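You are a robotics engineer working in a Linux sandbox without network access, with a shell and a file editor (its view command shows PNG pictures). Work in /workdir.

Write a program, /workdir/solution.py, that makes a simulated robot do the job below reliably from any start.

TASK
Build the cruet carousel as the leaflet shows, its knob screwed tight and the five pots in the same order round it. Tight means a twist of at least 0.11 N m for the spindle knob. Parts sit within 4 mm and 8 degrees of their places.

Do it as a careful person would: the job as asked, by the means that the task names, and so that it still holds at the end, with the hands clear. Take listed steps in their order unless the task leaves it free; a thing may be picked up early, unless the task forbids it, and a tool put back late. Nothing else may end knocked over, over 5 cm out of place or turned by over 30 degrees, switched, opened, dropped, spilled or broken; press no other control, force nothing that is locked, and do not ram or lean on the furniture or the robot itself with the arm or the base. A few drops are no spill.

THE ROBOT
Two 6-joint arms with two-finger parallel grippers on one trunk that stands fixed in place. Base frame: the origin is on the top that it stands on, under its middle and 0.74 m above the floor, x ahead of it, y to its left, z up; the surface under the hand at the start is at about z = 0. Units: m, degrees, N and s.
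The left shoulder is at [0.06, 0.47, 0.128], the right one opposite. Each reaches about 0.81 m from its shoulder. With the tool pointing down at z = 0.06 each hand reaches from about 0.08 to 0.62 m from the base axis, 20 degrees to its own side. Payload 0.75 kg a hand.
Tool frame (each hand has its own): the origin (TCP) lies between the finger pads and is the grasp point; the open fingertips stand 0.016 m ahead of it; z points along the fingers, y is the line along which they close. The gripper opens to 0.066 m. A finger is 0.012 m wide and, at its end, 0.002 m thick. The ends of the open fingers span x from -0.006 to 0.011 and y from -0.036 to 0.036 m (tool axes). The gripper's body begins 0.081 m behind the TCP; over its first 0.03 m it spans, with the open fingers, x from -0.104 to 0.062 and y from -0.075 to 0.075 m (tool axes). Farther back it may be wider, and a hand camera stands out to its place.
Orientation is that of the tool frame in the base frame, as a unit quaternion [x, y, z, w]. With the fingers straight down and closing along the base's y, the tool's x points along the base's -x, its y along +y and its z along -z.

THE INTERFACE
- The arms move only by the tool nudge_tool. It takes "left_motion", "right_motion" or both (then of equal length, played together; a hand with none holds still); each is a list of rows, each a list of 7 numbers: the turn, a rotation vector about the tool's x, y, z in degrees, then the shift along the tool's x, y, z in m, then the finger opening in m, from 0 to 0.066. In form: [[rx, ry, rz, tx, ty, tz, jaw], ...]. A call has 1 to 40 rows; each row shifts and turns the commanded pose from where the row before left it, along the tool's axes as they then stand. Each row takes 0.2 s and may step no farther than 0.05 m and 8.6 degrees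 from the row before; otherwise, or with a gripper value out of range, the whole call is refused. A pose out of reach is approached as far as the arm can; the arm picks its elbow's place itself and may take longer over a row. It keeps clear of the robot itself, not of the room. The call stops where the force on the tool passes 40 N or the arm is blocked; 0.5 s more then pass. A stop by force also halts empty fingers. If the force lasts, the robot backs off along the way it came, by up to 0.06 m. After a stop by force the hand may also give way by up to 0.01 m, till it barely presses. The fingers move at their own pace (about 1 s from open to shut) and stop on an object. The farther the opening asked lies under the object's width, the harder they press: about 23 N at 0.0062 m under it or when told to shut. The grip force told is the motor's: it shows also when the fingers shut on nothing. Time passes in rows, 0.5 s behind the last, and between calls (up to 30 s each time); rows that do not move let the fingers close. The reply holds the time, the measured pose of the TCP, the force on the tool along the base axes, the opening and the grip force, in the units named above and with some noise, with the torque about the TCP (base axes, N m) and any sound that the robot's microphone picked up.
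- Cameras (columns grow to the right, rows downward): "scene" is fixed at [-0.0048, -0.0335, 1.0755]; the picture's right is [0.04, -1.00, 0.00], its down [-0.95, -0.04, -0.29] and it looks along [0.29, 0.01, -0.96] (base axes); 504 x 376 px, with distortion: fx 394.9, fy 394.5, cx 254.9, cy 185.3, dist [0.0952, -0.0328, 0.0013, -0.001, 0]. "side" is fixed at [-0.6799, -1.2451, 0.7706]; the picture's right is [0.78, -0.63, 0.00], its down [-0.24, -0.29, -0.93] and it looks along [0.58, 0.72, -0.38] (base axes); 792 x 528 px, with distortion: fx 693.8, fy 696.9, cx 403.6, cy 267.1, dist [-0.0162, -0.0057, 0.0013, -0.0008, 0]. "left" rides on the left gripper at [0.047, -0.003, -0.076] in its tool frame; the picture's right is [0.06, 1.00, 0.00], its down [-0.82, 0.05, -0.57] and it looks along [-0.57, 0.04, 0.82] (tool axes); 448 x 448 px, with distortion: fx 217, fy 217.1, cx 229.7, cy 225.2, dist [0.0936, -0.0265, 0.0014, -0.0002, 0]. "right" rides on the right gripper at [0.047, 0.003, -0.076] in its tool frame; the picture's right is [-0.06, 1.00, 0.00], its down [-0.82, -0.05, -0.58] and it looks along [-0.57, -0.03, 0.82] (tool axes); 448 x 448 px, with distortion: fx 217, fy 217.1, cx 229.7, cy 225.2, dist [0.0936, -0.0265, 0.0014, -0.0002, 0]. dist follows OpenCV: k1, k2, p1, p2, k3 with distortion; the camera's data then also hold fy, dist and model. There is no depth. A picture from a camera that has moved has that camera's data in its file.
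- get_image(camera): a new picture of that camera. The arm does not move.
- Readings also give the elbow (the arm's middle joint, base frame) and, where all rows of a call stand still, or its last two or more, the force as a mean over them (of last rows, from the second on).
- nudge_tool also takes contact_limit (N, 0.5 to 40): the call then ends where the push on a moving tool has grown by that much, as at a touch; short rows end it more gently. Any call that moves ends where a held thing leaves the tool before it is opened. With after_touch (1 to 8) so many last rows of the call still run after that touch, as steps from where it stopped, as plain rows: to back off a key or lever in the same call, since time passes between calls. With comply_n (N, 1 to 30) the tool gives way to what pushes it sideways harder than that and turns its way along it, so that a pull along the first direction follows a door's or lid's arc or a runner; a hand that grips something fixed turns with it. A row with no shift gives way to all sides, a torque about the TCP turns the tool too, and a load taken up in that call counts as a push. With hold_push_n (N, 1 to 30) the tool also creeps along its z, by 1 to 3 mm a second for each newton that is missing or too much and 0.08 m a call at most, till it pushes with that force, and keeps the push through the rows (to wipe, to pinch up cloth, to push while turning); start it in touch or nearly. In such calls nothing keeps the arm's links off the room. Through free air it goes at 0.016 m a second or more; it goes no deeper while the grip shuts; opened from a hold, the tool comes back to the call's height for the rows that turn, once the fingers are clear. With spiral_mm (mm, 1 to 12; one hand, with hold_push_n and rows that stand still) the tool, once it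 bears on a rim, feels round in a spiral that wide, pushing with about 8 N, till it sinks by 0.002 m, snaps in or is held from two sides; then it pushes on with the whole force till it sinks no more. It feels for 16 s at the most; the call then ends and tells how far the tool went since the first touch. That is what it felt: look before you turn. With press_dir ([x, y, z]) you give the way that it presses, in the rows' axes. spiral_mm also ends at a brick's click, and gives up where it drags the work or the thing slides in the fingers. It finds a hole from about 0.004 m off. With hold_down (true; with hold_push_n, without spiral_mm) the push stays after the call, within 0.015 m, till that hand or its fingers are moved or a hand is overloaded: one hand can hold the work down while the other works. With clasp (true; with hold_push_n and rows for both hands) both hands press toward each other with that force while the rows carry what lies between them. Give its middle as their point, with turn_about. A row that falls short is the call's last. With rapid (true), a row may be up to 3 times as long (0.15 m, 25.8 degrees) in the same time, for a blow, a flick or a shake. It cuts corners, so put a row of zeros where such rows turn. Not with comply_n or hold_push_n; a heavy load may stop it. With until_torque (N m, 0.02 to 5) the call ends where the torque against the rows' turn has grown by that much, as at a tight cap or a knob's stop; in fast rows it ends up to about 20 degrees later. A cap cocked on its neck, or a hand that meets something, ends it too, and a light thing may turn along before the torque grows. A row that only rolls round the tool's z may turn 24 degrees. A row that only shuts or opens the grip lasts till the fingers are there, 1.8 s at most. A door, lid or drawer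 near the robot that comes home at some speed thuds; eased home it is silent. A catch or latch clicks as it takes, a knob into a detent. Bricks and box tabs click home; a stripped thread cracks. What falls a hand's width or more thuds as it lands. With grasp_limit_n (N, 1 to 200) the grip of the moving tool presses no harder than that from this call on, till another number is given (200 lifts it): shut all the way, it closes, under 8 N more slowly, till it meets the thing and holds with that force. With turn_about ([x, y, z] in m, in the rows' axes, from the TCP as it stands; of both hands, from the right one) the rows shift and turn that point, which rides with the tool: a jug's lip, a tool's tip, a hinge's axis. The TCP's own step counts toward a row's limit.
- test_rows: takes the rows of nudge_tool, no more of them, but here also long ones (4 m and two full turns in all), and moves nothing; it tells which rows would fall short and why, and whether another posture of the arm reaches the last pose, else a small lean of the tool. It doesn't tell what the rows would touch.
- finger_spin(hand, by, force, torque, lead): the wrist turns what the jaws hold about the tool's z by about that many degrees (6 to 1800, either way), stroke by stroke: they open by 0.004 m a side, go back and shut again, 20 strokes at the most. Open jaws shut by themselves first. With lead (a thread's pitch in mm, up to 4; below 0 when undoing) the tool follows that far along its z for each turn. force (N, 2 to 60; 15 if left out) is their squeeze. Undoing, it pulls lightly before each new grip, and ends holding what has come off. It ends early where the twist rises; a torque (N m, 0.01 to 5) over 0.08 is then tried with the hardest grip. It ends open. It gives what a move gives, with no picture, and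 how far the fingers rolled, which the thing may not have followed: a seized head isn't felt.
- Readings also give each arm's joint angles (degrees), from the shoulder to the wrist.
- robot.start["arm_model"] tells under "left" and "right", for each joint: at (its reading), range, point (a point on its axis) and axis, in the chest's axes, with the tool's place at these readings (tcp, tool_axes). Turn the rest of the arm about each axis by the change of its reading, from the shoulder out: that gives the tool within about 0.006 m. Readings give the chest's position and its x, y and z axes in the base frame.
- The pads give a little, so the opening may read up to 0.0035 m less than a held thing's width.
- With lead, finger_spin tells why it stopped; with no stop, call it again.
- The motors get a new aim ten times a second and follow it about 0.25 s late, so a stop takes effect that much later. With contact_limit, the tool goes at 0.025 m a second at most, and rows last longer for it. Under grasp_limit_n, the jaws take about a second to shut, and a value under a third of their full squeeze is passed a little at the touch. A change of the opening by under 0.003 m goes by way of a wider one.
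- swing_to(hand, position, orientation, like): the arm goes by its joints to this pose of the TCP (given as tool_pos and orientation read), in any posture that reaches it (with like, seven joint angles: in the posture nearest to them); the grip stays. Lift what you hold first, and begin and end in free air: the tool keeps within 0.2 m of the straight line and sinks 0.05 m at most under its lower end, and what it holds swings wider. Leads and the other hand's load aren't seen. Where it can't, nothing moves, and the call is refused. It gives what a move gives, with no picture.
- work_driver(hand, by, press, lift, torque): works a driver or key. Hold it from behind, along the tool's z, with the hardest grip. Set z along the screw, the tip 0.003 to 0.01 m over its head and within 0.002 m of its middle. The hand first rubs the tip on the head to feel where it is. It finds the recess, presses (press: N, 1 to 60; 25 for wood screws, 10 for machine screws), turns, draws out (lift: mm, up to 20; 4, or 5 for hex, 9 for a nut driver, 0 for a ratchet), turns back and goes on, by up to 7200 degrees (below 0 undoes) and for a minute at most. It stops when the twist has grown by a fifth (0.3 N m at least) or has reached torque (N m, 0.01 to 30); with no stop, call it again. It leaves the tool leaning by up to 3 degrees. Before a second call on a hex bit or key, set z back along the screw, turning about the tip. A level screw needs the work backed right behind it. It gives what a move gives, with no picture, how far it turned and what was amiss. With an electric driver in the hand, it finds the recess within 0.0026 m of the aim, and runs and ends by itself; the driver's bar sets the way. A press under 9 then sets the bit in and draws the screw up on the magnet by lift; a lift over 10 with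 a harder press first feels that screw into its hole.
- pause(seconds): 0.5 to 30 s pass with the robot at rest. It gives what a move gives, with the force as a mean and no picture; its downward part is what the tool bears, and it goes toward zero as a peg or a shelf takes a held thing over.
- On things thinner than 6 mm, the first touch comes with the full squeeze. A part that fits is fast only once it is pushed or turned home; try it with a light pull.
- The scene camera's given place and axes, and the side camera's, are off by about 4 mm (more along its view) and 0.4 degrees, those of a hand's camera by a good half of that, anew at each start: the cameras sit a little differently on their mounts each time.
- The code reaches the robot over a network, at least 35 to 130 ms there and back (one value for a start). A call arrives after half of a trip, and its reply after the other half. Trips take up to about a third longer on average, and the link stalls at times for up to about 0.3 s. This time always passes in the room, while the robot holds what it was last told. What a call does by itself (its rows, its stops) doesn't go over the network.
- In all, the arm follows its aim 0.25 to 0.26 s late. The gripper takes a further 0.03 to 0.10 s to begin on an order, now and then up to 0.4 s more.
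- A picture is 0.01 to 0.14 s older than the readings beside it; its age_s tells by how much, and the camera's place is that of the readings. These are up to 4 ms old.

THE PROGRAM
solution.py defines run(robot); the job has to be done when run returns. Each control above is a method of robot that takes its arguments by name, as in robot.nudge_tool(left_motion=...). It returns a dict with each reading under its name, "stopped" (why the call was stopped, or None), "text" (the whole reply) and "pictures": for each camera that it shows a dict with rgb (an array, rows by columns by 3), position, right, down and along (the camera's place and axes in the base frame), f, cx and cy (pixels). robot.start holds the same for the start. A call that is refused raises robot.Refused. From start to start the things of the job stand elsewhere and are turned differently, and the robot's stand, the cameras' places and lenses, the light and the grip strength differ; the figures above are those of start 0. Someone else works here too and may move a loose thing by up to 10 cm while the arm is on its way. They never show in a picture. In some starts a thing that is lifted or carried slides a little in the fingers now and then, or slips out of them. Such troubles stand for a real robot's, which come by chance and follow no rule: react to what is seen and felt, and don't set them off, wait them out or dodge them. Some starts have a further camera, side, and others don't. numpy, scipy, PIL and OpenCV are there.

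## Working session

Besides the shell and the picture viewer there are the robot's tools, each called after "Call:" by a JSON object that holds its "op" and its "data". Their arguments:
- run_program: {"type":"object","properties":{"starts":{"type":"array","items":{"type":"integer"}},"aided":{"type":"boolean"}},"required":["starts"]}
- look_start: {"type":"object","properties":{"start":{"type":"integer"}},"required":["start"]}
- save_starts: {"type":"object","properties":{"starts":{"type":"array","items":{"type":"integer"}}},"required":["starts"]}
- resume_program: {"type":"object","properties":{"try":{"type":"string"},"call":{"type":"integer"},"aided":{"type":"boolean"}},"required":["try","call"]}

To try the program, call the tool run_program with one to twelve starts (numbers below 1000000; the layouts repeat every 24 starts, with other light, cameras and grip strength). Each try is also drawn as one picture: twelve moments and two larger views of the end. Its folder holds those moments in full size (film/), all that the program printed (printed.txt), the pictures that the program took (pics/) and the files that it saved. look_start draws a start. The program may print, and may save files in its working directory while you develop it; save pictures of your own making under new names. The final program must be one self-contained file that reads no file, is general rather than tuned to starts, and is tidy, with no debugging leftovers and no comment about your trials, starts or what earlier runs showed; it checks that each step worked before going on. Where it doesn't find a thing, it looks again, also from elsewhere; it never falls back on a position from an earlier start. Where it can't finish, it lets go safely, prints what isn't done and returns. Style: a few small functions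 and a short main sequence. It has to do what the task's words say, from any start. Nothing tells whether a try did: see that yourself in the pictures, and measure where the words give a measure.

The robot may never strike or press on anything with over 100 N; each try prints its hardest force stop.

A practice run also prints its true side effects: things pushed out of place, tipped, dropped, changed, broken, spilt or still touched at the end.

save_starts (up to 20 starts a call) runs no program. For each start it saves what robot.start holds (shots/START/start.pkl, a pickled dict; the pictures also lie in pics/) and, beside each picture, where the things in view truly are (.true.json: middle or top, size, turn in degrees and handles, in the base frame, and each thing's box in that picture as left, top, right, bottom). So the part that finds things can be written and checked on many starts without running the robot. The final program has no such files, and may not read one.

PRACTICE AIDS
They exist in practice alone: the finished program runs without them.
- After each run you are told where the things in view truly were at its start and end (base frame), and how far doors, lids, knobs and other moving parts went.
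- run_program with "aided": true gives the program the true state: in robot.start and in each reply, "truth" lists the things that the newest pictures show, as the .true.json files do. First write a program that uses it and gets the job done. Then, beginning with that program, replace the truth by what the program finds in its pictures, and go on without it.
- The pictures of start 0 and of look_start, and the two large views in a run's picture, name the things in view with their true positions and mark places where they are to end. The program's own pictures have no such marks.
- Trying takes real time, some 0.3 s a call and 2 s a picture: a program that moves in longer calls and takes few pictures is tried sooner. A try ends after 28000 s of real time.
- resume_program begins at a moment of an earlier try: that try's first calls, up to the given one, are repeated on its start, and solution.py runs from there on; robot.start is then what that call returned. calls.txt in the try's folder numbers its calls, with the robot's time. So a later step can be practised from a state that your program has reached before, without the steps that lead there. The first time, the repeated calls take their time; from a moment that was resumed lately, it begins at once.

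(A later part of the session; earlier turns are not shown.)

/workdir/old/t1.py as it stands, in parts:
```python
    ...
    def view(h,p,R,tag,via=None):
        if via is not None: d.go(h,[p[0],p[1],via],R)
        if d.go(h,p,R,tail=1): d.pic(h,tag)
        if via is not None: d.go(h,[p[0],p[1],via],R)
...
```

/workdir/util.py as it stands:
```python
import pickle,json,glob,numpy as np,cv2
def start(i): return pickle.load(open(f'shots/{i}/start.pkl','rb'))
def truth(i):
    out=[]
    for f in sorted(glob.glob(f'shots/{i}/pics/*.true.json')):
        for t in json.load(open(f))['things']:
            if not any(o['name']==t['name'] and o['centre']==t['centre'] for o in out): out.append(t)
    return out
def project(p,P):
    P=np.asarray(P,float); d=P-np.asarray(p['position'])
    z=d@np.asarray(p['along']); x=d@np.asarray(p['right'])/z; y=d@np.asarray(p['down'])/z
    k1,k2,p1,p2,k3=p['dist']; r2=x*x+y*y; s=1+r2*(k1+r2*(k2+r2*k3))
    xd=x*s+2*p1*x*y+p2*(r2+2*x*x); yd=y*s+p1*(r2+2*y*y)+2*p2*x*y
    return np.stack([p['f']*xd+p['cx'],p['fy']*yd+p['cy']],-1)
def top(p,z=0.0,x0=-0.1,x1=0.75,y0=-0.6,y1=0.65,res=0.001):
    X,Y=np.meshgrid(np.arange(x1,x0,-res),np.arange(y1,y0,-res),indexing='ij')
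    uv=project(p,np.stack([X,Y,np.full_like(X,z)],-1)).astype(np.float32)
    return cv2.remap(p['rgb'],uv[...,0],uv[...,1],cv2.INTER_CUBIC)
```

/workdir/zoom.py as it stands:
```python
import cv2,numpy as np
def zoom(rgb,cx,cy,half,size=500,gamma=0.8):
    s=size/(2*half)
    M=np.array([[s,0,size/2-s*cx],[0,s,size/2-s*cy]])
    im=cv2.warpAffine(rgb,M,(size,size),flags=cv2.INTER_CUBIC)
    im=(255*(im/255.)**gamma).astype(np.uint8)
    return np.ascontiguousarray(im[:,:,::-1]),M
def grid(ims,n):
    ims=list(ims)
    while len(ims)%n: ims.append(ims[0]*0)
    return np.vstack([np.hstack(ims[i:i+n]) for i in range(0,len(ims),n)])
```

View /workdir/v/a.png

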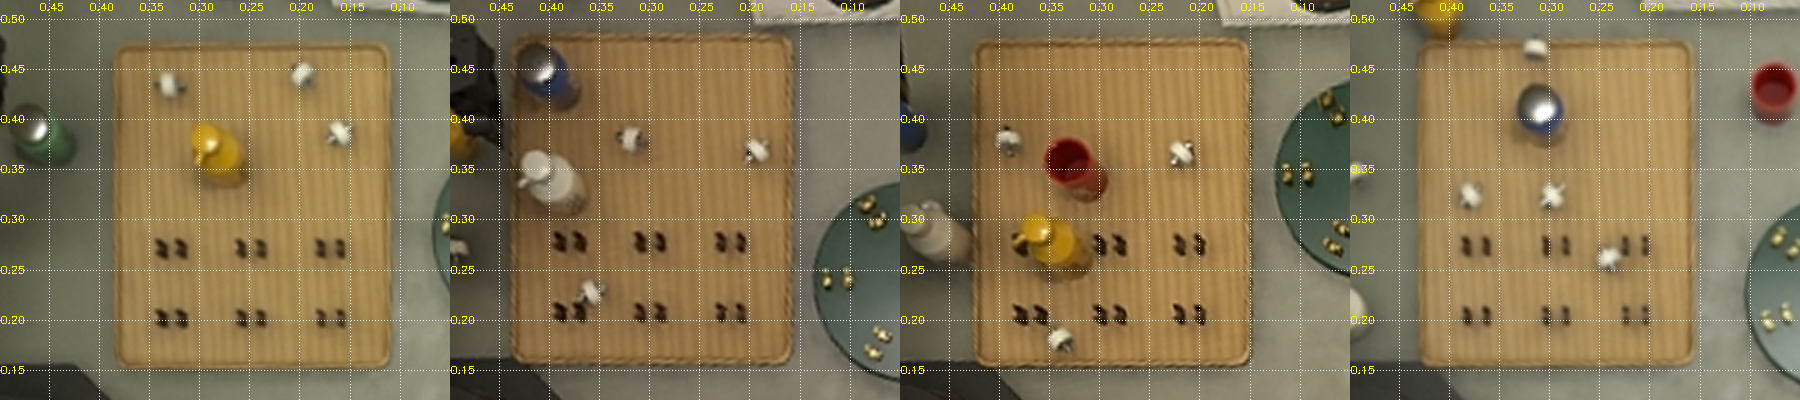

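```bash
cd /workdir && cat > src/a_geom.py <<'EOF'
"""Builds the cruet carousel: six rollers, the platter, the knob, five pots and the lid.

Poses are 4 x 4 matrices in the base frame, lengths are in m unless a table says mm.
Every part is round; its own z is its axis.
"""
from dataclasses import dataclass
from functools import cached_property
from itertools import product

import cv2
import numpy as np
from scipy.ndimage import gaussian_filter1d, map_coordinates
from scipy.optimize import least_squares
from scipy.spatial.transform import Rotation

MM, DEG = 1e-3, np.pi / 180
X, Y, Z = range(3)
UP = np.array([0.0, 0.0, 1.0])
inv, norm = np.linalg.inv, np.linalg.norm


class Failed(Exception):
    """A step did not work; the text tells why."""


# ---------------------------------------------------------------- geometry

def shift(x=0.0, y=0.0, z=0.0):
    x, y, z = np.broadcast_arrays(x, y, z)
    pose = np.tile(np.eye(4), x.shape + (1, 1))
    pose[..., :3, 3] = np.stack([x, y, z], -1)
    return pose


def rot(axis, angle):
    pose = np.tile(np.eye(4), np.shape(angle) + (1, 1))
    i, j = (axis + 1) % 3, (axis + 2) % 3
    pose[..., i, i] = pose[..., j, j] = np.cos(angle)
    pose[..., j, i], pose[..., i, j] = np.sin(angle), -np.sin(angle)
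    return pose


def moved(pose, change):
    """The pose turned about its own origin by change[:3] and shifted by change[3:]."""
    change = np.asarray(change, float)
    out = np.array(np.broadcast_to(pose, np.broadcast_shapes(pose.shape, change.shape[:-1] + (4, 4))))
    out[..., :3, :3] = Rotation.from_rotvec(change[..., :3]).as_matrix() @ pose[..., :3, :3]
    out[..., :3, 3] += change[..., 3:]
    return out


def difference(a, b):
    """The change that moves pose b to pose a."""
    turn = Rotation.from_matrix(a[..., :3, :3] @ b[..., :3, :3].swapaxes(-1, -2)).as_rotvec()
    return np.concatenate([turn, a[..., :3, 3] - b[..., :3, 3]], -1)


def turn_between(a, b):
    """The least rotation vector that takes direction a to direction b."""
    axis = np.cross(a, b)
    sine = norm(axis, axis=-1, keepdims=True)
    return axis / np.maximum(sine, 1e-9) * np.arctan2(sine, np.sum(a * b, -1, keepdims=True))


def apply(pose, points):
    return points @ pose[..., :3, :3].swapaxes(-1, -2) + pose[..., None, :3, 3]


def around(count):
    return np.arange(count) * 2 * np.pi / count


def heading(pose, axis=X):
    return np.arctan2(pose[1, axis], pose[0, axis])


def apart(a, b):
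    """Level distance between two poses."""
    return norm(a[..., :2, 3] - b[..., :2, 3], axis=-1)


# ---------------------------------------------------------------- the arms' kinematics

SHOULDER = {'left': (0.06, 0.47, 0.128), 'right': (0.06, -0.47, 0.128)}
READING_SIGN = {'left': np.array([-1, 1, 1, -1, 1, -1]), 'right': np.ones(6)}
RISE, CRANK, FOREARM, HAND = 0.3, 0.06, 0.3, 0.2
UPPER_ARM, STRAIGHT = np.hypot(RISE, CRANK), np.arctan2(CRANK, RISE)
JOINT_MIN = np.array([-165, -95, 30, -150, 15, -165]) * DEG
JOINT_MAX = np.array([165, 65, 168, 150, 120, 165]) * DEG
DOWN = rot(Y, np.pi)


def links(side, q):
    """The frames of the upper arm, the forearm and the tool."""
    q = np.moveaxis(q, -1, 0)
    upper = shift(*SHOULDER[side]) @ rot(Z, q[0]) @ rot(Y, q[1])
    fore = upper @ shift(CRANK, 0, RISE) @ rot(Y, q[2])
    tool = fore @ shift(z=FOREARM) @ rot(Z, q[3]) @ rot(Y, q[4]) @ rot(Z, q[5]) @ shift(z=HAND)
    return upper, fore, tool


def tool_at(side, q):
    return links(side, q)[2]


def joints_for(side, tool, stretch=False):
    """Joint angles for tool poses, NaN where out of reach; with stretch, as far as the arm goes."""
    wrist = tool[..., :3, 3] - HAND * tool[..., :3, Z] - SHOULDER[side]
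    cosine = (np.sum(wrist ** 2, -1) - UPPER_ARM ** 2 - FOREARM ** 2) / (2 * UPPER_ARM * FOREARM)
    bend = np.arccos(np.clip(cosine, -1, np.cos(25 * DEG) if stretch else 1))
    waist = np.arctan2(wrist[..., Y], wrist[..., X])
    pitch = (np.arctan2(norm(wrist[..., :2], axis=-1), wrist[..., Z])
             - np.arctan2(FOREARM * np.sin(bend), UPPER_ARM + FOREARM * np.cos(bend)))
    m = rot(Y, -pitch - bend) @ rot(Z, -waist) @ tool
    q = np.stack([waist, pitch - STRAIGHT, bend + STRAIGHT, np.arctan2(m[..., 1, 2], m[..., 0, 2]),
                  np.arccos(np.clip(m[..., 2, 2], -1, 1)), np.arctan2(m[..., 2, 1], -m[..., 2, 0])], -1)
    return np.where(in_range(q)[..., None], q, np.nan)


def in_range(q):
    return np.all((q >= JOINT_MIN) & (q <= JOINT_MAX), -1)


def levers(q):
    """How far the arm reaches out beyond each joint: a measure of the weight that the joint bears."""
    q = np.moveaxis(q, -1, 0)
    hand = HAND * (np.sin(q[1] + q[2]) * np.cos(q[4]) + np.cos(q[1] + q[2]) * np.sin(q[4]) * np.cos(q[3]))
    fore = FOREARM * np.sin(q[1] + q[2]) + 0.4 * hand
    sideways = HAND * np.sin(q[1] + q[2]) * np.sin(q[4]) * np.sin(q[3])
    return np.stack([0 * hand, UPPER_ARM * np.sin(q[1] + STRAIGHT) + 0.6 * fore, fore, -sideways, hand, 0 * hand], -1)
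EOF
cat > src/b_parts.py <<'EOF'


# ---------------------------------------------------------------- the things (sizes in mm)

def drum(radius, low, high, x=0, y=0):
    """A solid: its pose and its half length, half width, corner radius and half height."""
    return shift(x * MM, y * MM, (low + high) / 2 * MM), np.array([0, 0, radius, (high - low) / 2]) * MM


def block(length, width, low, high, x=0, y=0):
    return (shift(x * MM, y * MM, (low + high) / 2 * MM),
            np.array([length / 2, width / 2, 0, (high - low) / 2]) * MM)


def placed(pose, solids):
    return [(pose @ own, size) for own, size in solids]


FORK_RADIUS, AXLE_HEIGHT, RING_RADIUS, PLATTER_HEIGHT, SHOULDER_HEIGHT = 74.35, 31.7, 75.0, 43.7, 92.0
CRADLES = [(x, y + side) for x in (-45, -115) for y in (-80, 0, 80) for side in (-10, 10)]
TRAY = [block(330, 280, -20, 5), block(330, 8, 0, 12, 0, 136), block(330, 8, 0, 12, 0, -136),
        block(8, 280, 0, 12, 161, 0), block(8, 280, 0, 12, -161, 0)]
CRUET = [drum(23, 0, 60), drum(18, 60, 68), drum(14, 68, 86), drum(25, 77, 86)]
SHAKER = [drum(23, 0, 53), drum(20, 53, 64)]
SOLIDS = {
    'base': [drum(100, -20, 17.6), drum(6, 0, 102)] + [
        solid for angle in around(6) for solid in placed(rot(Z, angle), [block(25.5, 14.6, 0, 39.2, FORK_RADIUS)])],
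    'roller': [drum(12, -5.5, 5.5), drum(2.5, -15, 15)],
    'platter': [drum(110, 0, 9), drum(16, 0, 46)],
    'knob': [drum(11, 0, 14), drum(15, 14, 28)],
    'vinegar': CRUET, 'soy': CRUET, 'pepper': SHAKER, 'salt': SHAKER,
    'chilli': [drum(23, 0, 46)],
    'lid': [drum(23.5, 0, 12), drum(7.5, 12, 28)],
    'roller tray': TRAY + [block(14.6, 5.4, 0, 26, x, y) for x, y in CRADLES],
    'platter tray': TRAY,
    'leaflet': placed(rot(Y, 25 * DEG), [block(200, 420, -30, 310, 100)]),
}
POLE = drum(50, 0, 40, -5), drum(36, 0, 130, -5), *placed(shift(-0.01, 0, 0.12) @ rot(Y, -19 * DEG), [drum(24, 0, 700)])
MOUNTS = [solid for x, y, _ in SHOULDER.values()
          for solid in placed(shift(x, y), [drum(104, -20, 22), drum(68, 0, 165), block(140, 130, 0, 80, -130)])]
POTS = ('vinegar', 'soy', 'salt', 'pepper', 'chilli')      # clockwise from above, as in the leaflet
WHEEL_TURNS = (90, 80, 100, 70, 110, 60, 120)
LEANS = (0, 10, -10, 20, -20, 30, -30, 45, -45)

# Where a part is gripped: height on its axis, width there, how far ahead of the TCP that point lies,
# the opening before the grip, and the angles between the fingers and the part's axis.
GRIPS = {
    'roller': (0, 24, 8, 38, WHEEL_TURNS),
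    'platter': (32, 32, 2, 60, (0, 10, 20, 30)),
    'knob': (21, 30, 6, 50, (0,)),
    'vinegar': (43, 46, 2, 66, LEANS), 'soy': (43, 46, 2, 66, LEANS),
    'salt': (40, 46, 2, 66, LEANS), 'pepper': (40, 46, 2, 66, LEANS),
    'chilli': (34, 46, 5, 66, LEANS),
    'lid': (23, 15, 9, 40, LEANS[:7]),
}


@dataclass(eq=False)
class Thing:
    kind: str
    pose: np.ndarray
    fitted: bool = False

    @property
    def solids(self):
        return placed(self.pose, SOLIDS[self.kind])


@dataclass(eq=False)
class Grip:
    """The tool's pose in the part's frame, the part's width there and the opening to come with."""
    pose: np.ndarray
    width: float
    opening: float
    cost: float


def grips_of(kind):
    height, width, depth, opening, angles = GRIPS[kind]
    pads = shift(-3 * MM, 0, -depth * MM)
    return [Grip(shift(z=height * MM) @ rot(Y, -angle * DEG) @ DOWN @ pads, width * MM, opening * MM,
                 abs(angle - angles[0]) / 20) for angle in angles]


def surface_points(solids):
    """Points on the rims and the underside of round solids."""
    points = []
    for pose, (_, _, radius, half) in solids:
        for r, z in product(np.arange(radius, 0, -0.015), np.linspace(-half, half, 2 + int(half / 0.015))):
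            angles = around(max(8, int(r * 2 * np.pi / 0.012)))
            points.append(apply(pose, np.stack([r * np.cos(angles), r * np.sin(angles), z + 0 * angles], 1)))
    return np.vstack(points)


# The robot as balls (x, y, z, radius): a finger from its inner face, the hand in the tool's frame, the links.
FINGER = np.array([(x, r, z, r) for z, r, xs in [
    (14.5, 1.5, (3, 6, 9)), (11, 2, (2, 5.5, 9)), (6.5, 3, (0, 4, 8.5)), (0, 4.5, (-2, 3, 8)), (-9, 6, (-5, 1, 7.5)),
    (-20, 8, (-9, -1, 7)), (-32, 10, (-13, -1, 11)), (-44, 11, (-17, -1, 15)), (-57, 11, (-21, -1, 18))]
    for x in xs]) * MM
BODY = np.array([(x, y, -84, 17) for x in (-14, 14) for y in range(-60, 61, 15)]
                + [(38, 0, -82, 13), (52, 0, -82, 13)]
                + [(x, y, -112, 25) for x in (-45, -68, -92) for y in (-13, 13)]
                + [(-10, 0, z, 42) for z in (-130, -165, -200)]) * MM
UPPER_BALLS = np.array([(0, 0, z, 40) for z in (170, 210, 250, 295)] + [(60, 0, 300, 45)]) * MM
FORE_BALLS = np.array([(0, 0, z, 42) for z in range(50, 300, 45)]) * MM


def robot_balls(side, q, opening, load=np.zeros((0, 3))):
    """Centres and radii of the balls that cover the arm; load holds points in the tool's frame."""
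    finger = FINGER + (0, opening / 2, 0, 0)
    hand = np.vstack([finger, finger * (1, -1, 1, 1), BODY, np.c_[load, np.zeros(len(load))]])
    groups = UPPER_BALLS, FORE_BALLS, hand
    centres = [apply(frame, balls[:, :3]) for frame, balls in zip(links(side, q), groups)]
    return np.concatenate(centres, -2), np.vstack(groups)[:, 3]


def distance(solid, points):
    """How far the points lie outside the solid (below 0: inside)."""
    pose, (length, width, radius, height) = solid
    x, y, z = np.moveaxis(np.abs((points - pose[:3, 3]) @ pose[:3, :3]) - (length, width, height), -1, 0)
    flat = np.hypot(np.maximum(x, 0), np.maximum(y, 0)) + np.minimum(np.maximum(x, y), 0) - radius
    return np.hypot(np.maximum(flat, 0), np.maximum(z, 0)) + np.minimum(np.maximum(flat, z), 0)


def clearance(centres, radii, solids, enough=0.03):
    """The least gap between the solids and each set of balls, up to the given gap."""
    gap = np.full(len(centres), enough)
    low, high = (centres - radii[:, None]).min(1) - enough, (centres + radii[:, None]).max(1) + enough
    for pose, size in solids:
        extent = np.abs(pose[:3, :3]) @ (size[0] + size[2], size[1] + size[2], size[3])
        near = np.all((low < pose[:3, 3] + extent) & (high > pose[:3, 3] - extent), 1)
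        if near.any():
            gap[near] = np.minimum(gap[near], (distance((pose, size), centres[near]) - radii).min(1))
    return gap
EOF
cat > src/c_arm.py <<'EOF'


# ---------------------------------------------------------------- moving an arm

# A soft joint comes to rest beside its aim by a + b * lever + way * (c + d * |lever|) degrees,
# where way is the sign of its last motion. These are first guesses; each move refines them.
LAG = np.array([[0, 0, -0.18, 0], [-0.3, 3.4, -0.65, -1.4], [0, 0, -0.6, 0],
                [0, 0, -0.22, 0], [0, 0, -0.42, 0], [0, 0, -0.25, 0]]) * DEG
LAG_DOUBT = np.array([[0.1, 0, 0.1, 0], [0.5, 1.2, 0.3, 0.7], [0.4, 1.5, 0.3, 1.0],
                      [0.2, 1.0, 0.15, 0], [0.3, 1.5, 0.2, 0], [0.1, 0, 0.15, 0]]) * DEG
# What the readings may be off by: six joint angles, the sag of shoulder and elbow, the camera's mount.
ERROR_DOUBT = np.array([2.5 * DEG] * 6 + [1.0 * DEG] * 2 + [0.3 * DEG] * 3 + [2 * MM] * 3)
WIDE = 0.066
PARKED = np.array([0, -22, 75, 0, 105, 0]) * DEG


def lag_terms(q, way):
    lever = levers(q)
    return np.stack([np.ones_like(lever), lever, way, way * np.abs(lever)], -1)


def true_joints(q, errors):
    return q + errors[:6] + levers(q) * np.r_[0, errors[6:8], 0, 0, 0]


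class Arm:
    """One arm, with what is known of its readings' errors and of its joints' friction."""

    def __init__(self, robot, side):
        self.robot, self.side = robot, side
        self.errors, self.sightings = np.zeros(len(ERROR_DOUBT)), []
        self.lag, self.lag_doubt = LAG.copy(), LAG_DOUBT[:, None] ** 2 * np.eye(4)
        self.way, self.jaw = np.zeros(6), WIDE
        self.held, self.in_hand = None, None
        self.take(robot.start)
        self.aim, self.aim_known = self.read.copy(), False
        self.mount = inv(tool_at(side, self.read)) @ camera_pose(robot.start['pictures'][side])

    def take(self, reply):
        """Notes the readings; the rounded joint angles are refined by the tool's position."""
        q = np.array(reply[self.side + '_joint angles'])[[0, 1, 3, 4, 5, 6]] * READING_SIGN[self.side] * DEG
        places = tool_at(self.side, q + np.vstack([np.zeros(6), 1e-5 * np.eye(6)]))[:, :3, 3]
        slope = (places[1:] - places[0]).T / 1e-5
        miss = reply[self.side + '_tool_pos'] - places[0]
        self.read = q + slope.T @ np.linalg.solve(slope @ slope.T + 0.01 * np.eye(3), miss)
        self.width, self.reply = reply[self.side + '_grip_width'], reply

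    @property
    def q(self):
        return true_joints(self.read, self.errors)

    @property
    def tool(self):
        return tool_at(self.side, self.q)

    def lose_aim(self):
        """After a stop the commanded pose is only roughly known."""
        self.aim, self.aim_known, self.way = self.read.copy(), False, np.zeros(6)

    def restore_aim(self):
        """In free air: commands the present pose anew, so that rows start from a known pose."""
        if not self.aim_known:
            self.aim = self.read - np.sum(self.lag * lag_terms(self.read, np.zeros(6)), 1)
            pose = tool_at(self.side, self.aim)
            self.take(self.robot.swing_to(hand=self.side, position=pose[:3, 3].tolist(),
                                          orientation=Rotation.from_matrix(pose[:3, :3]).as_quat().tolist()))
            self.aim_known = True

    def nudge(self, rows, **options):
        self.take(self.robot.nudge_tool(**{self.side + '_motion': np.asarray(rows).tolist()}, **options))
        return self.reply

    def aims_along(self, path):
        """The joint aims that carry the soft joints along the path."""
        aims, turning_point = [], self.read
        for q in path - (true_joints(path - self.errors[:6], self.errors) - (path - self.errors[:6])):
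            going = np.abs(q - turning_point) > np.where((q - turning_point) * self.way < 0, 0.04 * DEG, 1e-6)
            self.way = np.where(going, np.sign(q - turning_point), self.way)
            turning_point = np.where(going, q, turning_point)
            aims.append(q - np.sum(self.lag * lag_terms(q, self.way), 1))
        return aims

    def rows_through(self, aims):
        poses = [tool_at(self.side, self.aim)]
        for a, b in zip([self.aim] + aims, aims):
            change = difference(tool_at(self.side, b), poses[-1])
            count = int(max(norm(change[:3]) / (8.2 * DEG), norm(change[3:]) / 0.047)) + 1
            poses += list(tool_at(self.side, np.linspace(a, b, count + 1)[1:]))
        steps = inv(poses[:-1]) @ poses[1:]
        return np.c_[Rotation.from_matrix(steps[:, :3, :3]).as_rotvec(degrees=True), steps[:, :3, 3],
                     np.full(len(steps), self.jaw)]

    def follow(self, path, touching=False):
        """Moves through the joint angles of the path, one row for each."""
        before = self.read
        aims = self.aims_along(np.reshape(path, (-1, 6)))
        rows = self.rows_through(aims)
        for first in range(0, len(rows), 40):
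            reply = self.nudge(rows[first:first + 40])
            if reply['stopped'] or 'out of reach' in reply['text']:
                self.lose_aim()
                raise Failed(f"the {self.side} arm was stopped: {reply['stopped'] or 'out of reach'}")
        self.aim = aims[-1]
        if self.aim_known and not touching:
            self.learn_lag(np.abs(self.read - before).max())

    def learn_lag(self, travel):
        """One Kalman step for each joint's lag."""
        for j, terms in enumerate(lag_terms(self.read, self.way)):
            doubt = self.lag_doubt[j] + np.diag(LAG_DOUBT[j] ** 2 * (1, 0, 1, 0)) * min(0.003 + 0.1 * travel, 0.05)
            gain = doubt @ terms / (terms @ doubt @ terms + (0.025 * DEG) ** 2)
            self.lag[j] += gain * (self.read[j] - self.aim[j] - terms @ self.lag[j])
            self.lag_doubt[j] = doubt - np.outer(gain, terms @ doubt)

    def carry(self, thing, in_hand=None):
        """Notes a new load, or none; a load changes the lag."""
        self.held, self.in_hand = thing, in_hand
        self.lag_doubt[:, 1, 1] += (0.3 * LAG_DOUBT[:, 1]) ** 2

    def set_jaw(self, opening):
        self.jaw = opening
        self.nudge([[0] * 6 + [opening]])

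    def line(self, goal, step=0.012):
        """Joint angles along the straight way from here to the goal pose, ending gently."""
        change = difference(goal, self.tool)
        count = int(max(norm(change[3:]), 0.1 * norm(change[:3])) / step) + 2
        share = 1 - np.linspace(1, 0, count + 1)[1:, None] ** 1.5
        path = joints_for(self.side, moved(self.tool, share * change), stretch=True)
        if np.isnan(path).any():
            raise Failed(f'the {self.side} arm does not reach')
        return path

    def settle(self, goal, onward, within):
        """Comes to rest at the goal with each joint already leaning the way to the onward pose."""
        q = joints_for(self.side, goal)
        if np.isnan(q).any():
            raise Failed(f'the {self.side} arm does not reach')
        onward = joints_for(self.side, onward, stretch=True) - q
        way = np.where(np.abs(onward) > 0.1 * DEG, np.sign(onward), np.sign(q - self.q))
        for _ in range(4):
            run_up = np.where((q - self.q) * way > 0.1 * DEG, (self.q + q) / 2, q - way * 0.35 * DEG)
            self.follow([run_up, (run_up + q) / 2, q])
            if norm(difference(goal, self.tool)[3:5]) < within:
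                break
EOF
cat > src/d_plan.py <<'EOF'


# ---------------------------------------------------------------- planning

JOINT_PACE = np.array([0.5, 0.5, 0.35, 0.2, 0.25, 0.12])       # rough tool travel for a radian of each joint


@dataclass(eq=False)
class Choice:
    """One way to take a part from where it is to a seat: the tool's poses there, and the seat."""
    arm: Arm
    grip: Grip
    pick: np.ndarray
    put: np.ndarray
    seat: np.ndarray
    cost: float


class World:
    """The arms and the things, as last seen."""

    def __init__(self, robot):
        self.robot, self.things = robot, []
        self.arms = [Arm(robot, side) for side in SHOULDER]
        self.chance = np.random.default_rng(0)

    def all(self, *kinds):
        return [thing for thing in self.things if thing.kind in kinds]

    def one(self, kind):
        if not self.all(kind):
            raise Failed(f'the {kind} was not found')
        return self.all(kind)[0]

    def other(self, arm):
        return self.arms[arm is self.arms[0]]

    def solids(self, *but):
        """What stands in the way. The walls are taken to stand close behind the outermost things."""
        held = [arm.held for arm in self.arms]
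        far, left = np.max([(0.61, 0.52)] + [thing.pose[:2, 3] for thing in self.all(*GRIPS)], 0) / MM
        room = [block(4000, 4000, -100, 0), block(200, 4000, 0, 2000, far + 170), block(4000, 200, 0, 2000, 0, left + 190)]
        return room + list(POLE) + MOUNTS + [solid for thing in self.things
                                             if thing not in but and thing not in held for solid in thing.solids]

    def gaps(self, arm, q, opening, load=np.zeros((0, 3)), but=()):
        """The arm's clearance in each posture; far below 0 for those out of reach."""
        gap, good = np.full(len(q), -1.0), in_range(q)
        if good.any():
            gap[good] = clearance(*robot_balls(arm.side, q[good], opening, load), self.solids(*but))
        return gap


def strain(q):
    """A cost for postures near the end of a joint's range."""
    slack = np.minimum(q - JOINT_MIN, JOINT_MAX - q) / DEG
    return np.nan_to_num(np.sum(np.clip(1 - slack / 20, 0, 1) ** 2, -1) * 2, nan=np.inf)


def travel_between(a, b):
    return norm((a - b) * JOINT_PACE, axis=-1)


def legs_through(arm, waypoints):
    """Dense joint angles through the waypoints. A held part keeps its axis as level as it is at the ends."""
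    legs = [np.linspace(a, b, int(travel_between(a, b) / 0.008) + 2) for a, b in zip(waypoints, waypoints[1:])]
    if arm.held and arm.held.kind != 'roller':
        for i, leg in enumerate(legs):
            tools = tool_at(arm.side, leg)
            axes = (tools @ arm.in_hand)[:, :3, Z]
            if min(axes[0, Z], axes[-1, Z]) > 0.95:
                wanted = np.linspace(axes[0], axes[-1], len(leg))
                wrists = moved(tools @ shift(z=-HAND), np.c_[turn_between(axes, wanted), np.zeros((len(leg), 3))])
                legs[i] = joints_for(arm.side, wrists @ shift(z=HAND))
    return legs


def is_clear(world, arm, legs, margin, but):
    """Whether the way keeps the margin, which may shrink toward ends that are tight themselves."""
    path = np.vstack(legs)
    steps = travel_between(path[1:], path[:-1])
    if not np.all(steps < 0.04):
        return False
    load = apply(arm.in_hand, surface_points(SOLIDS[arm.held.kind])) if arm.held else np.zeros((0, 3))
    centres, radii = robot_balls(arm.side, path, max(arm.width, arm.jaw), load)
    gap = clearance(centres, radii, world.solids(*but))
    run = np.r_[0, np.cumsum(steps)]
    needed = np.minimum(min(gap[0], 0.01) + 0.15 * run, min(gap[-1], 0.01) + 0.15 * (run[-1] - run)) - 1.5 * MM
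    return np.all(gap >= np.minimum(needed, margin))


def route(world, arm, start, goal, margin=0.02, but=()):
    """Legs from one posture to another: straight, over a raised way, or by a detour."""
    def raised(q, height):
        return joints_for(arm.side, shift(z=height) @ tool_at(arm.side, q), stretch=True)

    heights = (0, 0.03, 0.06, 0.1, 0.15, 0.22)
    ways = [[raised(q, h) for q, h in zip((start, goal), pair) if h] for pair in sorted(product(heights, heights), key=sum)]
    for _ in range(80):
        a, b = (raised(q, world.chance.choice(heights[1:5])) for q in (start, goal))
        via = a + (b - a) * world.chance.uniform(0.2, 0.8) + world.chance.normal(size=6) * (15, 12, 15, 0, 0, 0) * DEG
        via[4] += np.sum((a + b)[[1, 2, 4]]) / 2 - np.sum(via[[1, 2, 4]])
        if arm.held and in_range(via):
            pose = tool_at(arm.side, via)
            axes = (tool_at(arm.side, np.array([via, b])) @ arm.in_hand)[:, :3, Z]
            via = joints_for(arm.side, moved(pose, np.r_[turn_between(*axes) * (axes[1, Z] > 0.95), 0, 0, 0]), True)
        ways.append([a, via, b])
    for way in ways:
        if not np.isnan(way).any():
            legs = legs_through(arm, [start] + way + [goal])
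            if is_clear(world, arm, legs, margin, but):
                return legs
    raise Failed(f'no free way for the {arm.side} arm')


def paced(side, leg, stride):
    """Picks from a dense leg one posture for each row, so that the tool starts and stops gently."""
    tools = tool_at(side, leg)
    change = difference(tools[1:], tools[:-1])
    run = np.r_[0, np.cumsum(np.maximum(norm(change[:, 3:], axis=1), norm(change[:, :3], axis=1) * stride / (7.5 * DEG)))]
    count = int(np.ceil(run[-1] / stride)) + 1
    strides = np.minimum(1, 0.5 * np.minimum(np.arange(count) + 1, count - np.arange(count)))
    stops = np.cumsum(strides) / strides.sum() * run[-1]
    return np.stack([np.interp(stops, run, angles) for angles in leg.T], 1)


def travel(world, arm, goal, lead_in=np.zeros((0, 6)), but=()):
    """Takes the arm to the goal posture by a free way, after the given first rows."""
    legs = route(world, arm, lead_in[-1] if len(lead_in) else arm.q, goal, but=but)
    if not len(lead_in):
        arm.restore_aim()
    stride = 0.03 if arm.held and arm.held.kind != 'roller' else 0.042
    arm.follow(np.vstack([lead_in] + [paced(arm.side, leg, stride) for leg in legs]))


def make_room(world, arm):
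    """Parks the other arm."""
    other = world.other(arm)
    if travel_between(other.q, PARKED) > 0.1:
        travel(world, other, PARKED)


def viewpoint(world, arm, target, range_, near):
    """The free posture nearest to the given one from which the hand's camera has the target in plain view."""
    target = np.asarray(target, float)
    bearing = np.arctan2(*(target - SHOULDER[arm.side])[[Y, X]])
    lean, roll, far = map(np.array, zip(*product(np.arange(-30, 61, 10), np.arange(-150, 151, 15), (1, 1.15, 1.4))))
    sight = arm.mount[:3, 3] + range_ * far[:, None] * (-np.sin(8 * DEG), 0, np.cos(8 * DEG))
    tools = shift(*target) @ rot(Z, bearing) @ rot(Y, -lean * DEG) @ DOWN @ rot(Z, roll * DEG) @ shift(*-sight.T)
    q = joints_for(arm.side, tools)
    cost = travel_between(q, near) * 10 + strain(q) + np.abs(lean) / 60 + 3 * (far - 1)
    cost += 30 * np.clip(0.115 - tools[:, Z, 3], 0, None)
    best = np.argsort(cost)[:120]
    best = best[world.gaps(arm, q[best], WIDE) > 0.02]
    if not len(best):
        raise Failed(f'the {arm.side} arm has no view of the place')
    return q[best[0]]


# ---------------------------------------------------------------- choosing a grip

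HOVER = {'roller': 0.026, 'platter': 0.068, 'knob': 0.02, 'lid': 0.016}
BACK_OFF = 0.055


def hover_height(kind):
    return HOVER.get(kind, 0.018)


def turned_poses(kind, pose):
    """All poses in which the round part looks the same."""
    poses = pose @ rot(Z, around(48 if kind == 'roller' else 24))
    return np.vstack([poses, poses @ DOWN]) if kind == 'roller' else poses


def stand_costs(world, arm, thing, grip, tools, opening, but):
    """What it costs to have the tool at these poses, to lift it from there and to back off from there."""
    cost, good = np.full(len(tools), np.inf), np.flatnonzero(tools[:, Z, Z] < -0.5)
    q = joints_for(arm.side, tools[good])
    above = joints_for(arm.side, shift(z=hover_height(thing.kind)) @ tools[good])
    good, q, above = (a[in_range(q) & in_range(above)] for a in (good, q, above))
    gap = np.minimum(world.gaps(arm, q, opening, but=but), world.gaps(arm, above, grip.width, but=but))
    for back in (0.3, 0.6, 1):
        behind = joints_for(arm.side, tools[good] @ shift(z=-back * BACK_OFF), stretch=True)
        gap = np.minimum(gap, world.gaps(arm, behind, opening, but=but))
    lean = np.arccos(np.clip(-tools[good, Z, Z], -1, 1))
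    tight = np.where(gap > 0.5 * MM, 12 * np.exp(-gap / (2 * MM)) + np.exp(-gap / (8 * MM)), np.inf)
    cost[good] = tight + strain(q) + strain(above) + (lean / (25 * DEG)) ** 2 + 0.2 * np.abs(q[:, 5])
    return cost


def choices(world, thing, seats, arms=None, grips=None):
    """Ways to take the thing to one of the seats, the best first."""
    found, poses = [], turned_poses(thing.kind, thing.pose)
    seats = np.vstack([turned_poses(thing.kind, seat) for seat in seats])
    for arm, grip in product(arms or world.arms, grips or grips_of(thing.kind)):
        picks, puts = poses @ grip.pose, seats @ grip.pose
        pick_cost = stand_costs(world, arm, thing, grip, picks, grip.opening, [thing])
        if np.isfinite(pick_cost).any():
            put_cost = stand_costs(world, arm, thing, grip, puts, grip.width + 0.008, [thing])
            put_cost += 0.5 * np.einsum('ij,ij->i', puts[:, :2, X], world.one('base').pose[:2, 3] - seats[:, :2, 3]
                                        ).clip(-0.07, 0.07) / 0.07
            i, j = np.argmin(pick_cost), np.argmin(put_cost)
            if np.isfinite(put_cost[j]):
                found.append(Choice(arm, grip, picks[i], puts[j], seats[j], grip.cost + pick_cost[i] + put_cost[j]))
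    return sorted(found, key=lambda choice: choice.cost)


def fork_seat(base, k):
    return base.pose @ rot(Z, k * np.pi / 3) @ shift(FORK_RADIUS * MM, 0, AXLE_HEIGHT * MM) @ rot(Y, np.pi / 2)


def ring_seat(platter, k):
    """The rings are counted clockwise from above."""
    return platter.pose @ rot(Z, -k * 2 * np.pi / 5) @ shift(RING_RADIUS * MM, 0, 8 * MM)
EOF
cat > src/e_see.py <<'EOF'


# ---------------------------------------------------------------- pictures

def camera_pose(picture):
    pose = shift(*picture['position'])
    pose[:3, :3] = Rotation.from_matrix(np.c_[picture['right'], picture['down'], picture['along']]).as_matrix()
    return pose
EOF
cat > mock.py <<'EOF'
"""offline helpers: a World from the saved truth"""
import numpy as np, pickle, glob, json
from util import start, truth, top
NAMES={'cruet stand base':'base','roller':'roller','cruet platter':'platter','soy cruet':'soy','vinegar cruet':'vinegar','salt shaker':'salt','pepper shaker':'pepper','chilli pot':'chilli','chilli pot lid':'lid','spindle knob':'knob','cruet carousel leaflet':'leaflet','roller tray':'roller tray','platter tray':'platter tray'}
def load(*files):
    g={}; exec(compile(''.join(open(f).read() for f in (files or sorted(glob.glob('src/[a-w]_*.py')))),'src','exec'),g); return g
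def true_pose(S,t):
    shift,rot=S['shift'],S['rot']; k=NAMES[t['name']]; c=t['centre']; yaw=np.radians(t['yaw']); h=t['size'][2]
    if k=='roller': return shift(*c)@rot(2,yaw)@rot(1,np.pi/2)
    if k=='leaflet': return shift(c[0],c[1],0)@rot(2,yaw+np.pi/2)@shift(-0.0965,0,0)
    if 'tray' in k or k=='platter': yaw+=np.pi/2
    if t['tilt']>60: return shift(*c)@rot(2,yaw)@rot(0,np.pi/2)@shift(z=-h/2)
    T=shift(*c)@rot(2,yaw)@shift(z=-h/2)
    if k in('soy','vinegar'): T=T@shift(x=-0.001)
    return T
class R:
    def __init__(s,i): s.start=start(i)
TRAYS={0:(0.321,0.245,0),3:(0.371,0.345,0),4:(0.321,0.345,0),9:(0.321,0.295,0),11:(0.321,0.295,0),13:(0.321,0.295,0),14:(0.335,0.285,-9),15:(0.321,0.295,0),16:(0.321,0.295,0),18:(0.321,0.295,0),20:(0.321,0.295,0),21:(0.371,0.345,0),22:(0.321,0.245,0)}
def world(S,i):
    w=S['World'](R(i))
    for t in truth(i): w.things.append(S['Thing'](NAMES[t['name']],true_pose(S,t)))
    if not w.all('roller tray'):
        x,y,a=TRAYS[i]; w.things.append(S['Thing']('roller tray',S['shift'](x,y)@S['rot'](2,np.radians(a))))
    return w
EOF
cat > t_plan.py <<'EOF'
import mock,time,numpy as np,sys
S=mock.load(); globals().update(S)
for i in range(24):
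    w=mock.world(S,i); base=w.one('base'); t=time.time()
    out=[]
    for r in w.all('roller'):
        row=[]
        for k in range(6):
            c=choices(w,r,[fork_seat(base,k)]); row.append('%s%.0f'%(c[0].arm.side[0],c[0].cost) if c else '--')
        out.append(' '.join(row))
    print(i,len(w.things),' | '.join(out),'%.1fs'%(time.time()-t),flush=True)
EOF
python3 t_plan.py
```

```text
0 17 l7 l7 l3 l3 l3 l4 | l7 l7 l3 l3 l3 l4 | l8 l7 l3 l3 l3 l4 | l7 l7 l3 l3 l3 l4 | l8 l7 l7 l6 l6 l7 | l8 l7 l5 l5 l5 l5 43.2s
1 16 -- -- l5 l3 l3 l5 | l8 l8 l5 l4 l4 l6 | l8 l8 l5 l3 l3 l5 | r3 r3 r4 l3 l3 r3 | -- -- -- -- -- -- | l8 l8 l5 l3 l3 l5 53.2s
2 16 l9 l8 l5 l4 l4 l5 | l13 l12 l9 l7 l7 l9 | l13 l12 l10 l9 l9 l10 | -- -- -- -- -- -- | r9 l8 l4 l3 l3 l5 | l9 l9 l6 l5 l5 l6 46.3s
3 17 -- -- -- -- -- -- | l5 l7 l4 l3 l3 l3 | r3 l6 l3 l3 l3 r3 | l10 l12 l10 l10 l10 l10 | r3 l6 l3 l3 l3 r3 | l4 l6 l3 l3 l3 l3 44.2s
4 17 l4 l5 l3 l3 l3 l3 | r3 l5 l3 l3 l3 r3 | l4 l5 l3 l3 l3 l3 | l5 l6 l4 l3 l3 l4 | l4 l5 l3 l3 l3 l3 | l4 l5 l3 l3 l3 l3 54.7s
5 16 l11 l11 l8 l8 l8 l8 | l12 l11 l7 l7 l7 l7 | r3 r3 l3 l3 l3 r3 | l7 l6 l3 l3 l3 l3 | l12 l11 l8 l8 l8 l8 | r3 r3 l3 l3 l3 r3 43.1s
6 16 l8 l5 l3 l3 l3 l3 | r7 r6 l6 l6 l6 r7 | l15 l12 l10 l10 l10 l10 | l8 l5 l3 l3 l3 l3 | -- -- -- -- -- -- | l8 l5 l3 l3 l3 l3 37.3s
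7 16 l4 l6 l3 l3 l3 l3 | r3 l6 l3 l3 l3 r3 | r4 l6 l3 l3 l3 l3 | l4 l6 l3 l3 l3 l3 | l4 l6 l3 l3 l3 l3 | l4 l6 l3 l3 l3 l3 47.0s
8 16 -- -- -- -- -- -- | l3 l3 l3 l4 l3 l3 | r6 r3 r3 r3 r3 r3 | l3 l3 l3 l4 l4 l3 | l4 l4 l4 l5 l4 l4 | l3 l3 l4 l4 l4 l3 33.6s
9 17 l3 l3 l3 l4 l4 l3 | l3 l3 l3 l4 l4 l3 | l3 l3 l3 l4 l3 l3 | l3 l3 l3 l4 l3 l3 | l3 l3 l3 l4 l3 l3 | l3 l3 l3 l4 l3 l3 32.5s
10 16 -- -- l16 l16 l16 l16 | l5 l4 l3 l3 l3 l3 | r3 r3 l3 l3 l3 r3 | -- -- l14 l14 l14 l14 | l6 l6 l3 l3 l3 l3 | l5 l4 l3 l3 l3 l3 34.6s
11 17 l10 l10 l10 l10 l10 l16 | l4 l3 l3 l3 l3 l12 | -- -- -- -- -- -- | l4 l3 l3 l3 l3 l12 | l7 l6 l6 l6 l7 l11 | l4 l4 l4 l4 l4 l12 29.0s
12 16 l5 l5 l3 l3 l3 l3 | l4 l5 l3 l3 l3 l3 | -- -- l16 l16 l16 l16 | l4 l5 l3 l3 l3 l3 | l4 l5 l3 l3 l3 l3 | l4 l5 l3 l3 l3 l3 31.2s
13 17 l5 l11 l4 l3 l3 l4 | r4 r4 l7 l5 l5 r4 | l4 l12 l4 l3 l3 l3 | l7 l15 l4 l3 l3 l3 | l6 l12 l6 l6 l5 l6 | l4 l10 l3 l3 l3 l3 43.0s
Still running in the background as job /tmp/bash_jobs.1000/ba3e2b5f2da1 (pid 1727).
```

```bash
cd /workdir && kill -- -$(cat /tmp/bash_jobs.1000/ba3e2b5f2da1/pid); python3 - <<'EOF'
import re
s=open('src/b_parts.py').read()
a=s.index('def clearance(')
s=s[:a]+'''def clearance(centres, radii, solids, enough=0.025):
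    """The least gap between the solids and each set of balls, up to the given gap."""
    order = np.resize(np.arange(len(radii)), (-(-len(radii) // 9), 9))       # boxes of nine balls are tested first
    centres, radii = centres[:, order], radii[order]
    low, high = (centres - radii[..., None]).min(2) - enough, (centres + radii[..., None]).max(2) + enough
    lowest, highest, gap = low.min((0, 1)), high.max((0, 1)), np.full(low.shape[:2], enough)
    for pose, size in solids:
        extent = np.abs(pose[:3, :3]) @ (size[0] + size[2], size[1] + size[2], size[3])
        least, most = pose[:3, 3] - extent, pose[:3, 3] + extent
        if np.all(lowest < most) and np.all(highest > least):
            i, j = np.nonzero(np.all((low < most) & (high > least), 2))
            if len(i):
                gap[i, j] = np.minimum(gap[i, j], (distance((pose, size), centres[i, j]) - radii[j]).min(1))
    return gap.min(1)
'''
open('src/b_parts.py','w').write(s)
EOF
cat > t_plan2.py <<'EOF'
import mock,time,numpy as np,sys,cv2
from zoom import grid
S=mock.load(); globals().update(S)
ims=[]
for i in range(24):
    w=mock.world(S,i); base=w.one('base'); t=time.time()
    for r in w.all('roller'):
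        poses=turned_poses('roller',r.pose)
        c=min(stand_costs(w,a,r,g,poses@g.pose,g.opening,[r]).min()+g.cost for a in w.arms for g in grips_of('roller'))
        if c>7:
            n=120; Xg,Yg=np.meshgrid(np.linspace(.09,-.09,n*2),np.linspace(.09,-.09,n*2),indexing='ij')
            im=np.zeros((2*n,2*n,3),np.uint8)
            for z in (0.003,0.008,0.012,0.017,0.022,0.04,0.06,0.08):
                P=np.stack([Xg+r.pose[0,3],Yg+r.pose[1,3],0*Xg+z],-1)
                d=np.min([distance(s,P) for s in w.solids(r)],0); im[d<0]=int(40+z*2600)
            P[...,2]=r.pose[2,3]; im[np.min([distance(s,P) for s in r.solids],0)<0]=(0,0,255)
            cv2.putText(im,'%d c=%.0f %s'%(i,c,np.round(r.pose[:3,3]*1000).astype(int)),(2,14),0,0.45,(0,255,255)); ims.append(im)
    print(i,'%.1fs'%(time.time()-t),end=' ',flush=True)
cv2.imwrite('v/a.png',grid(ims,6))
EOF
python3 t_plan2.py
```

```text
0 2.8s 1 5.9s 2 10.1s 3 11.0s 4 3.9s 5 8.2s 6 7.5s 7 1.9s 8 4.5s 9 1.7s 10 6.8s 11 8.0s 12 5.5s 13 3.3s 14 7.8s 15 8.0s 16 2.0s 17 2.9s 18 5.8s 19 4.9s 20 4.8s 21 1.7s 22 2.8s 23 5.1s 
```

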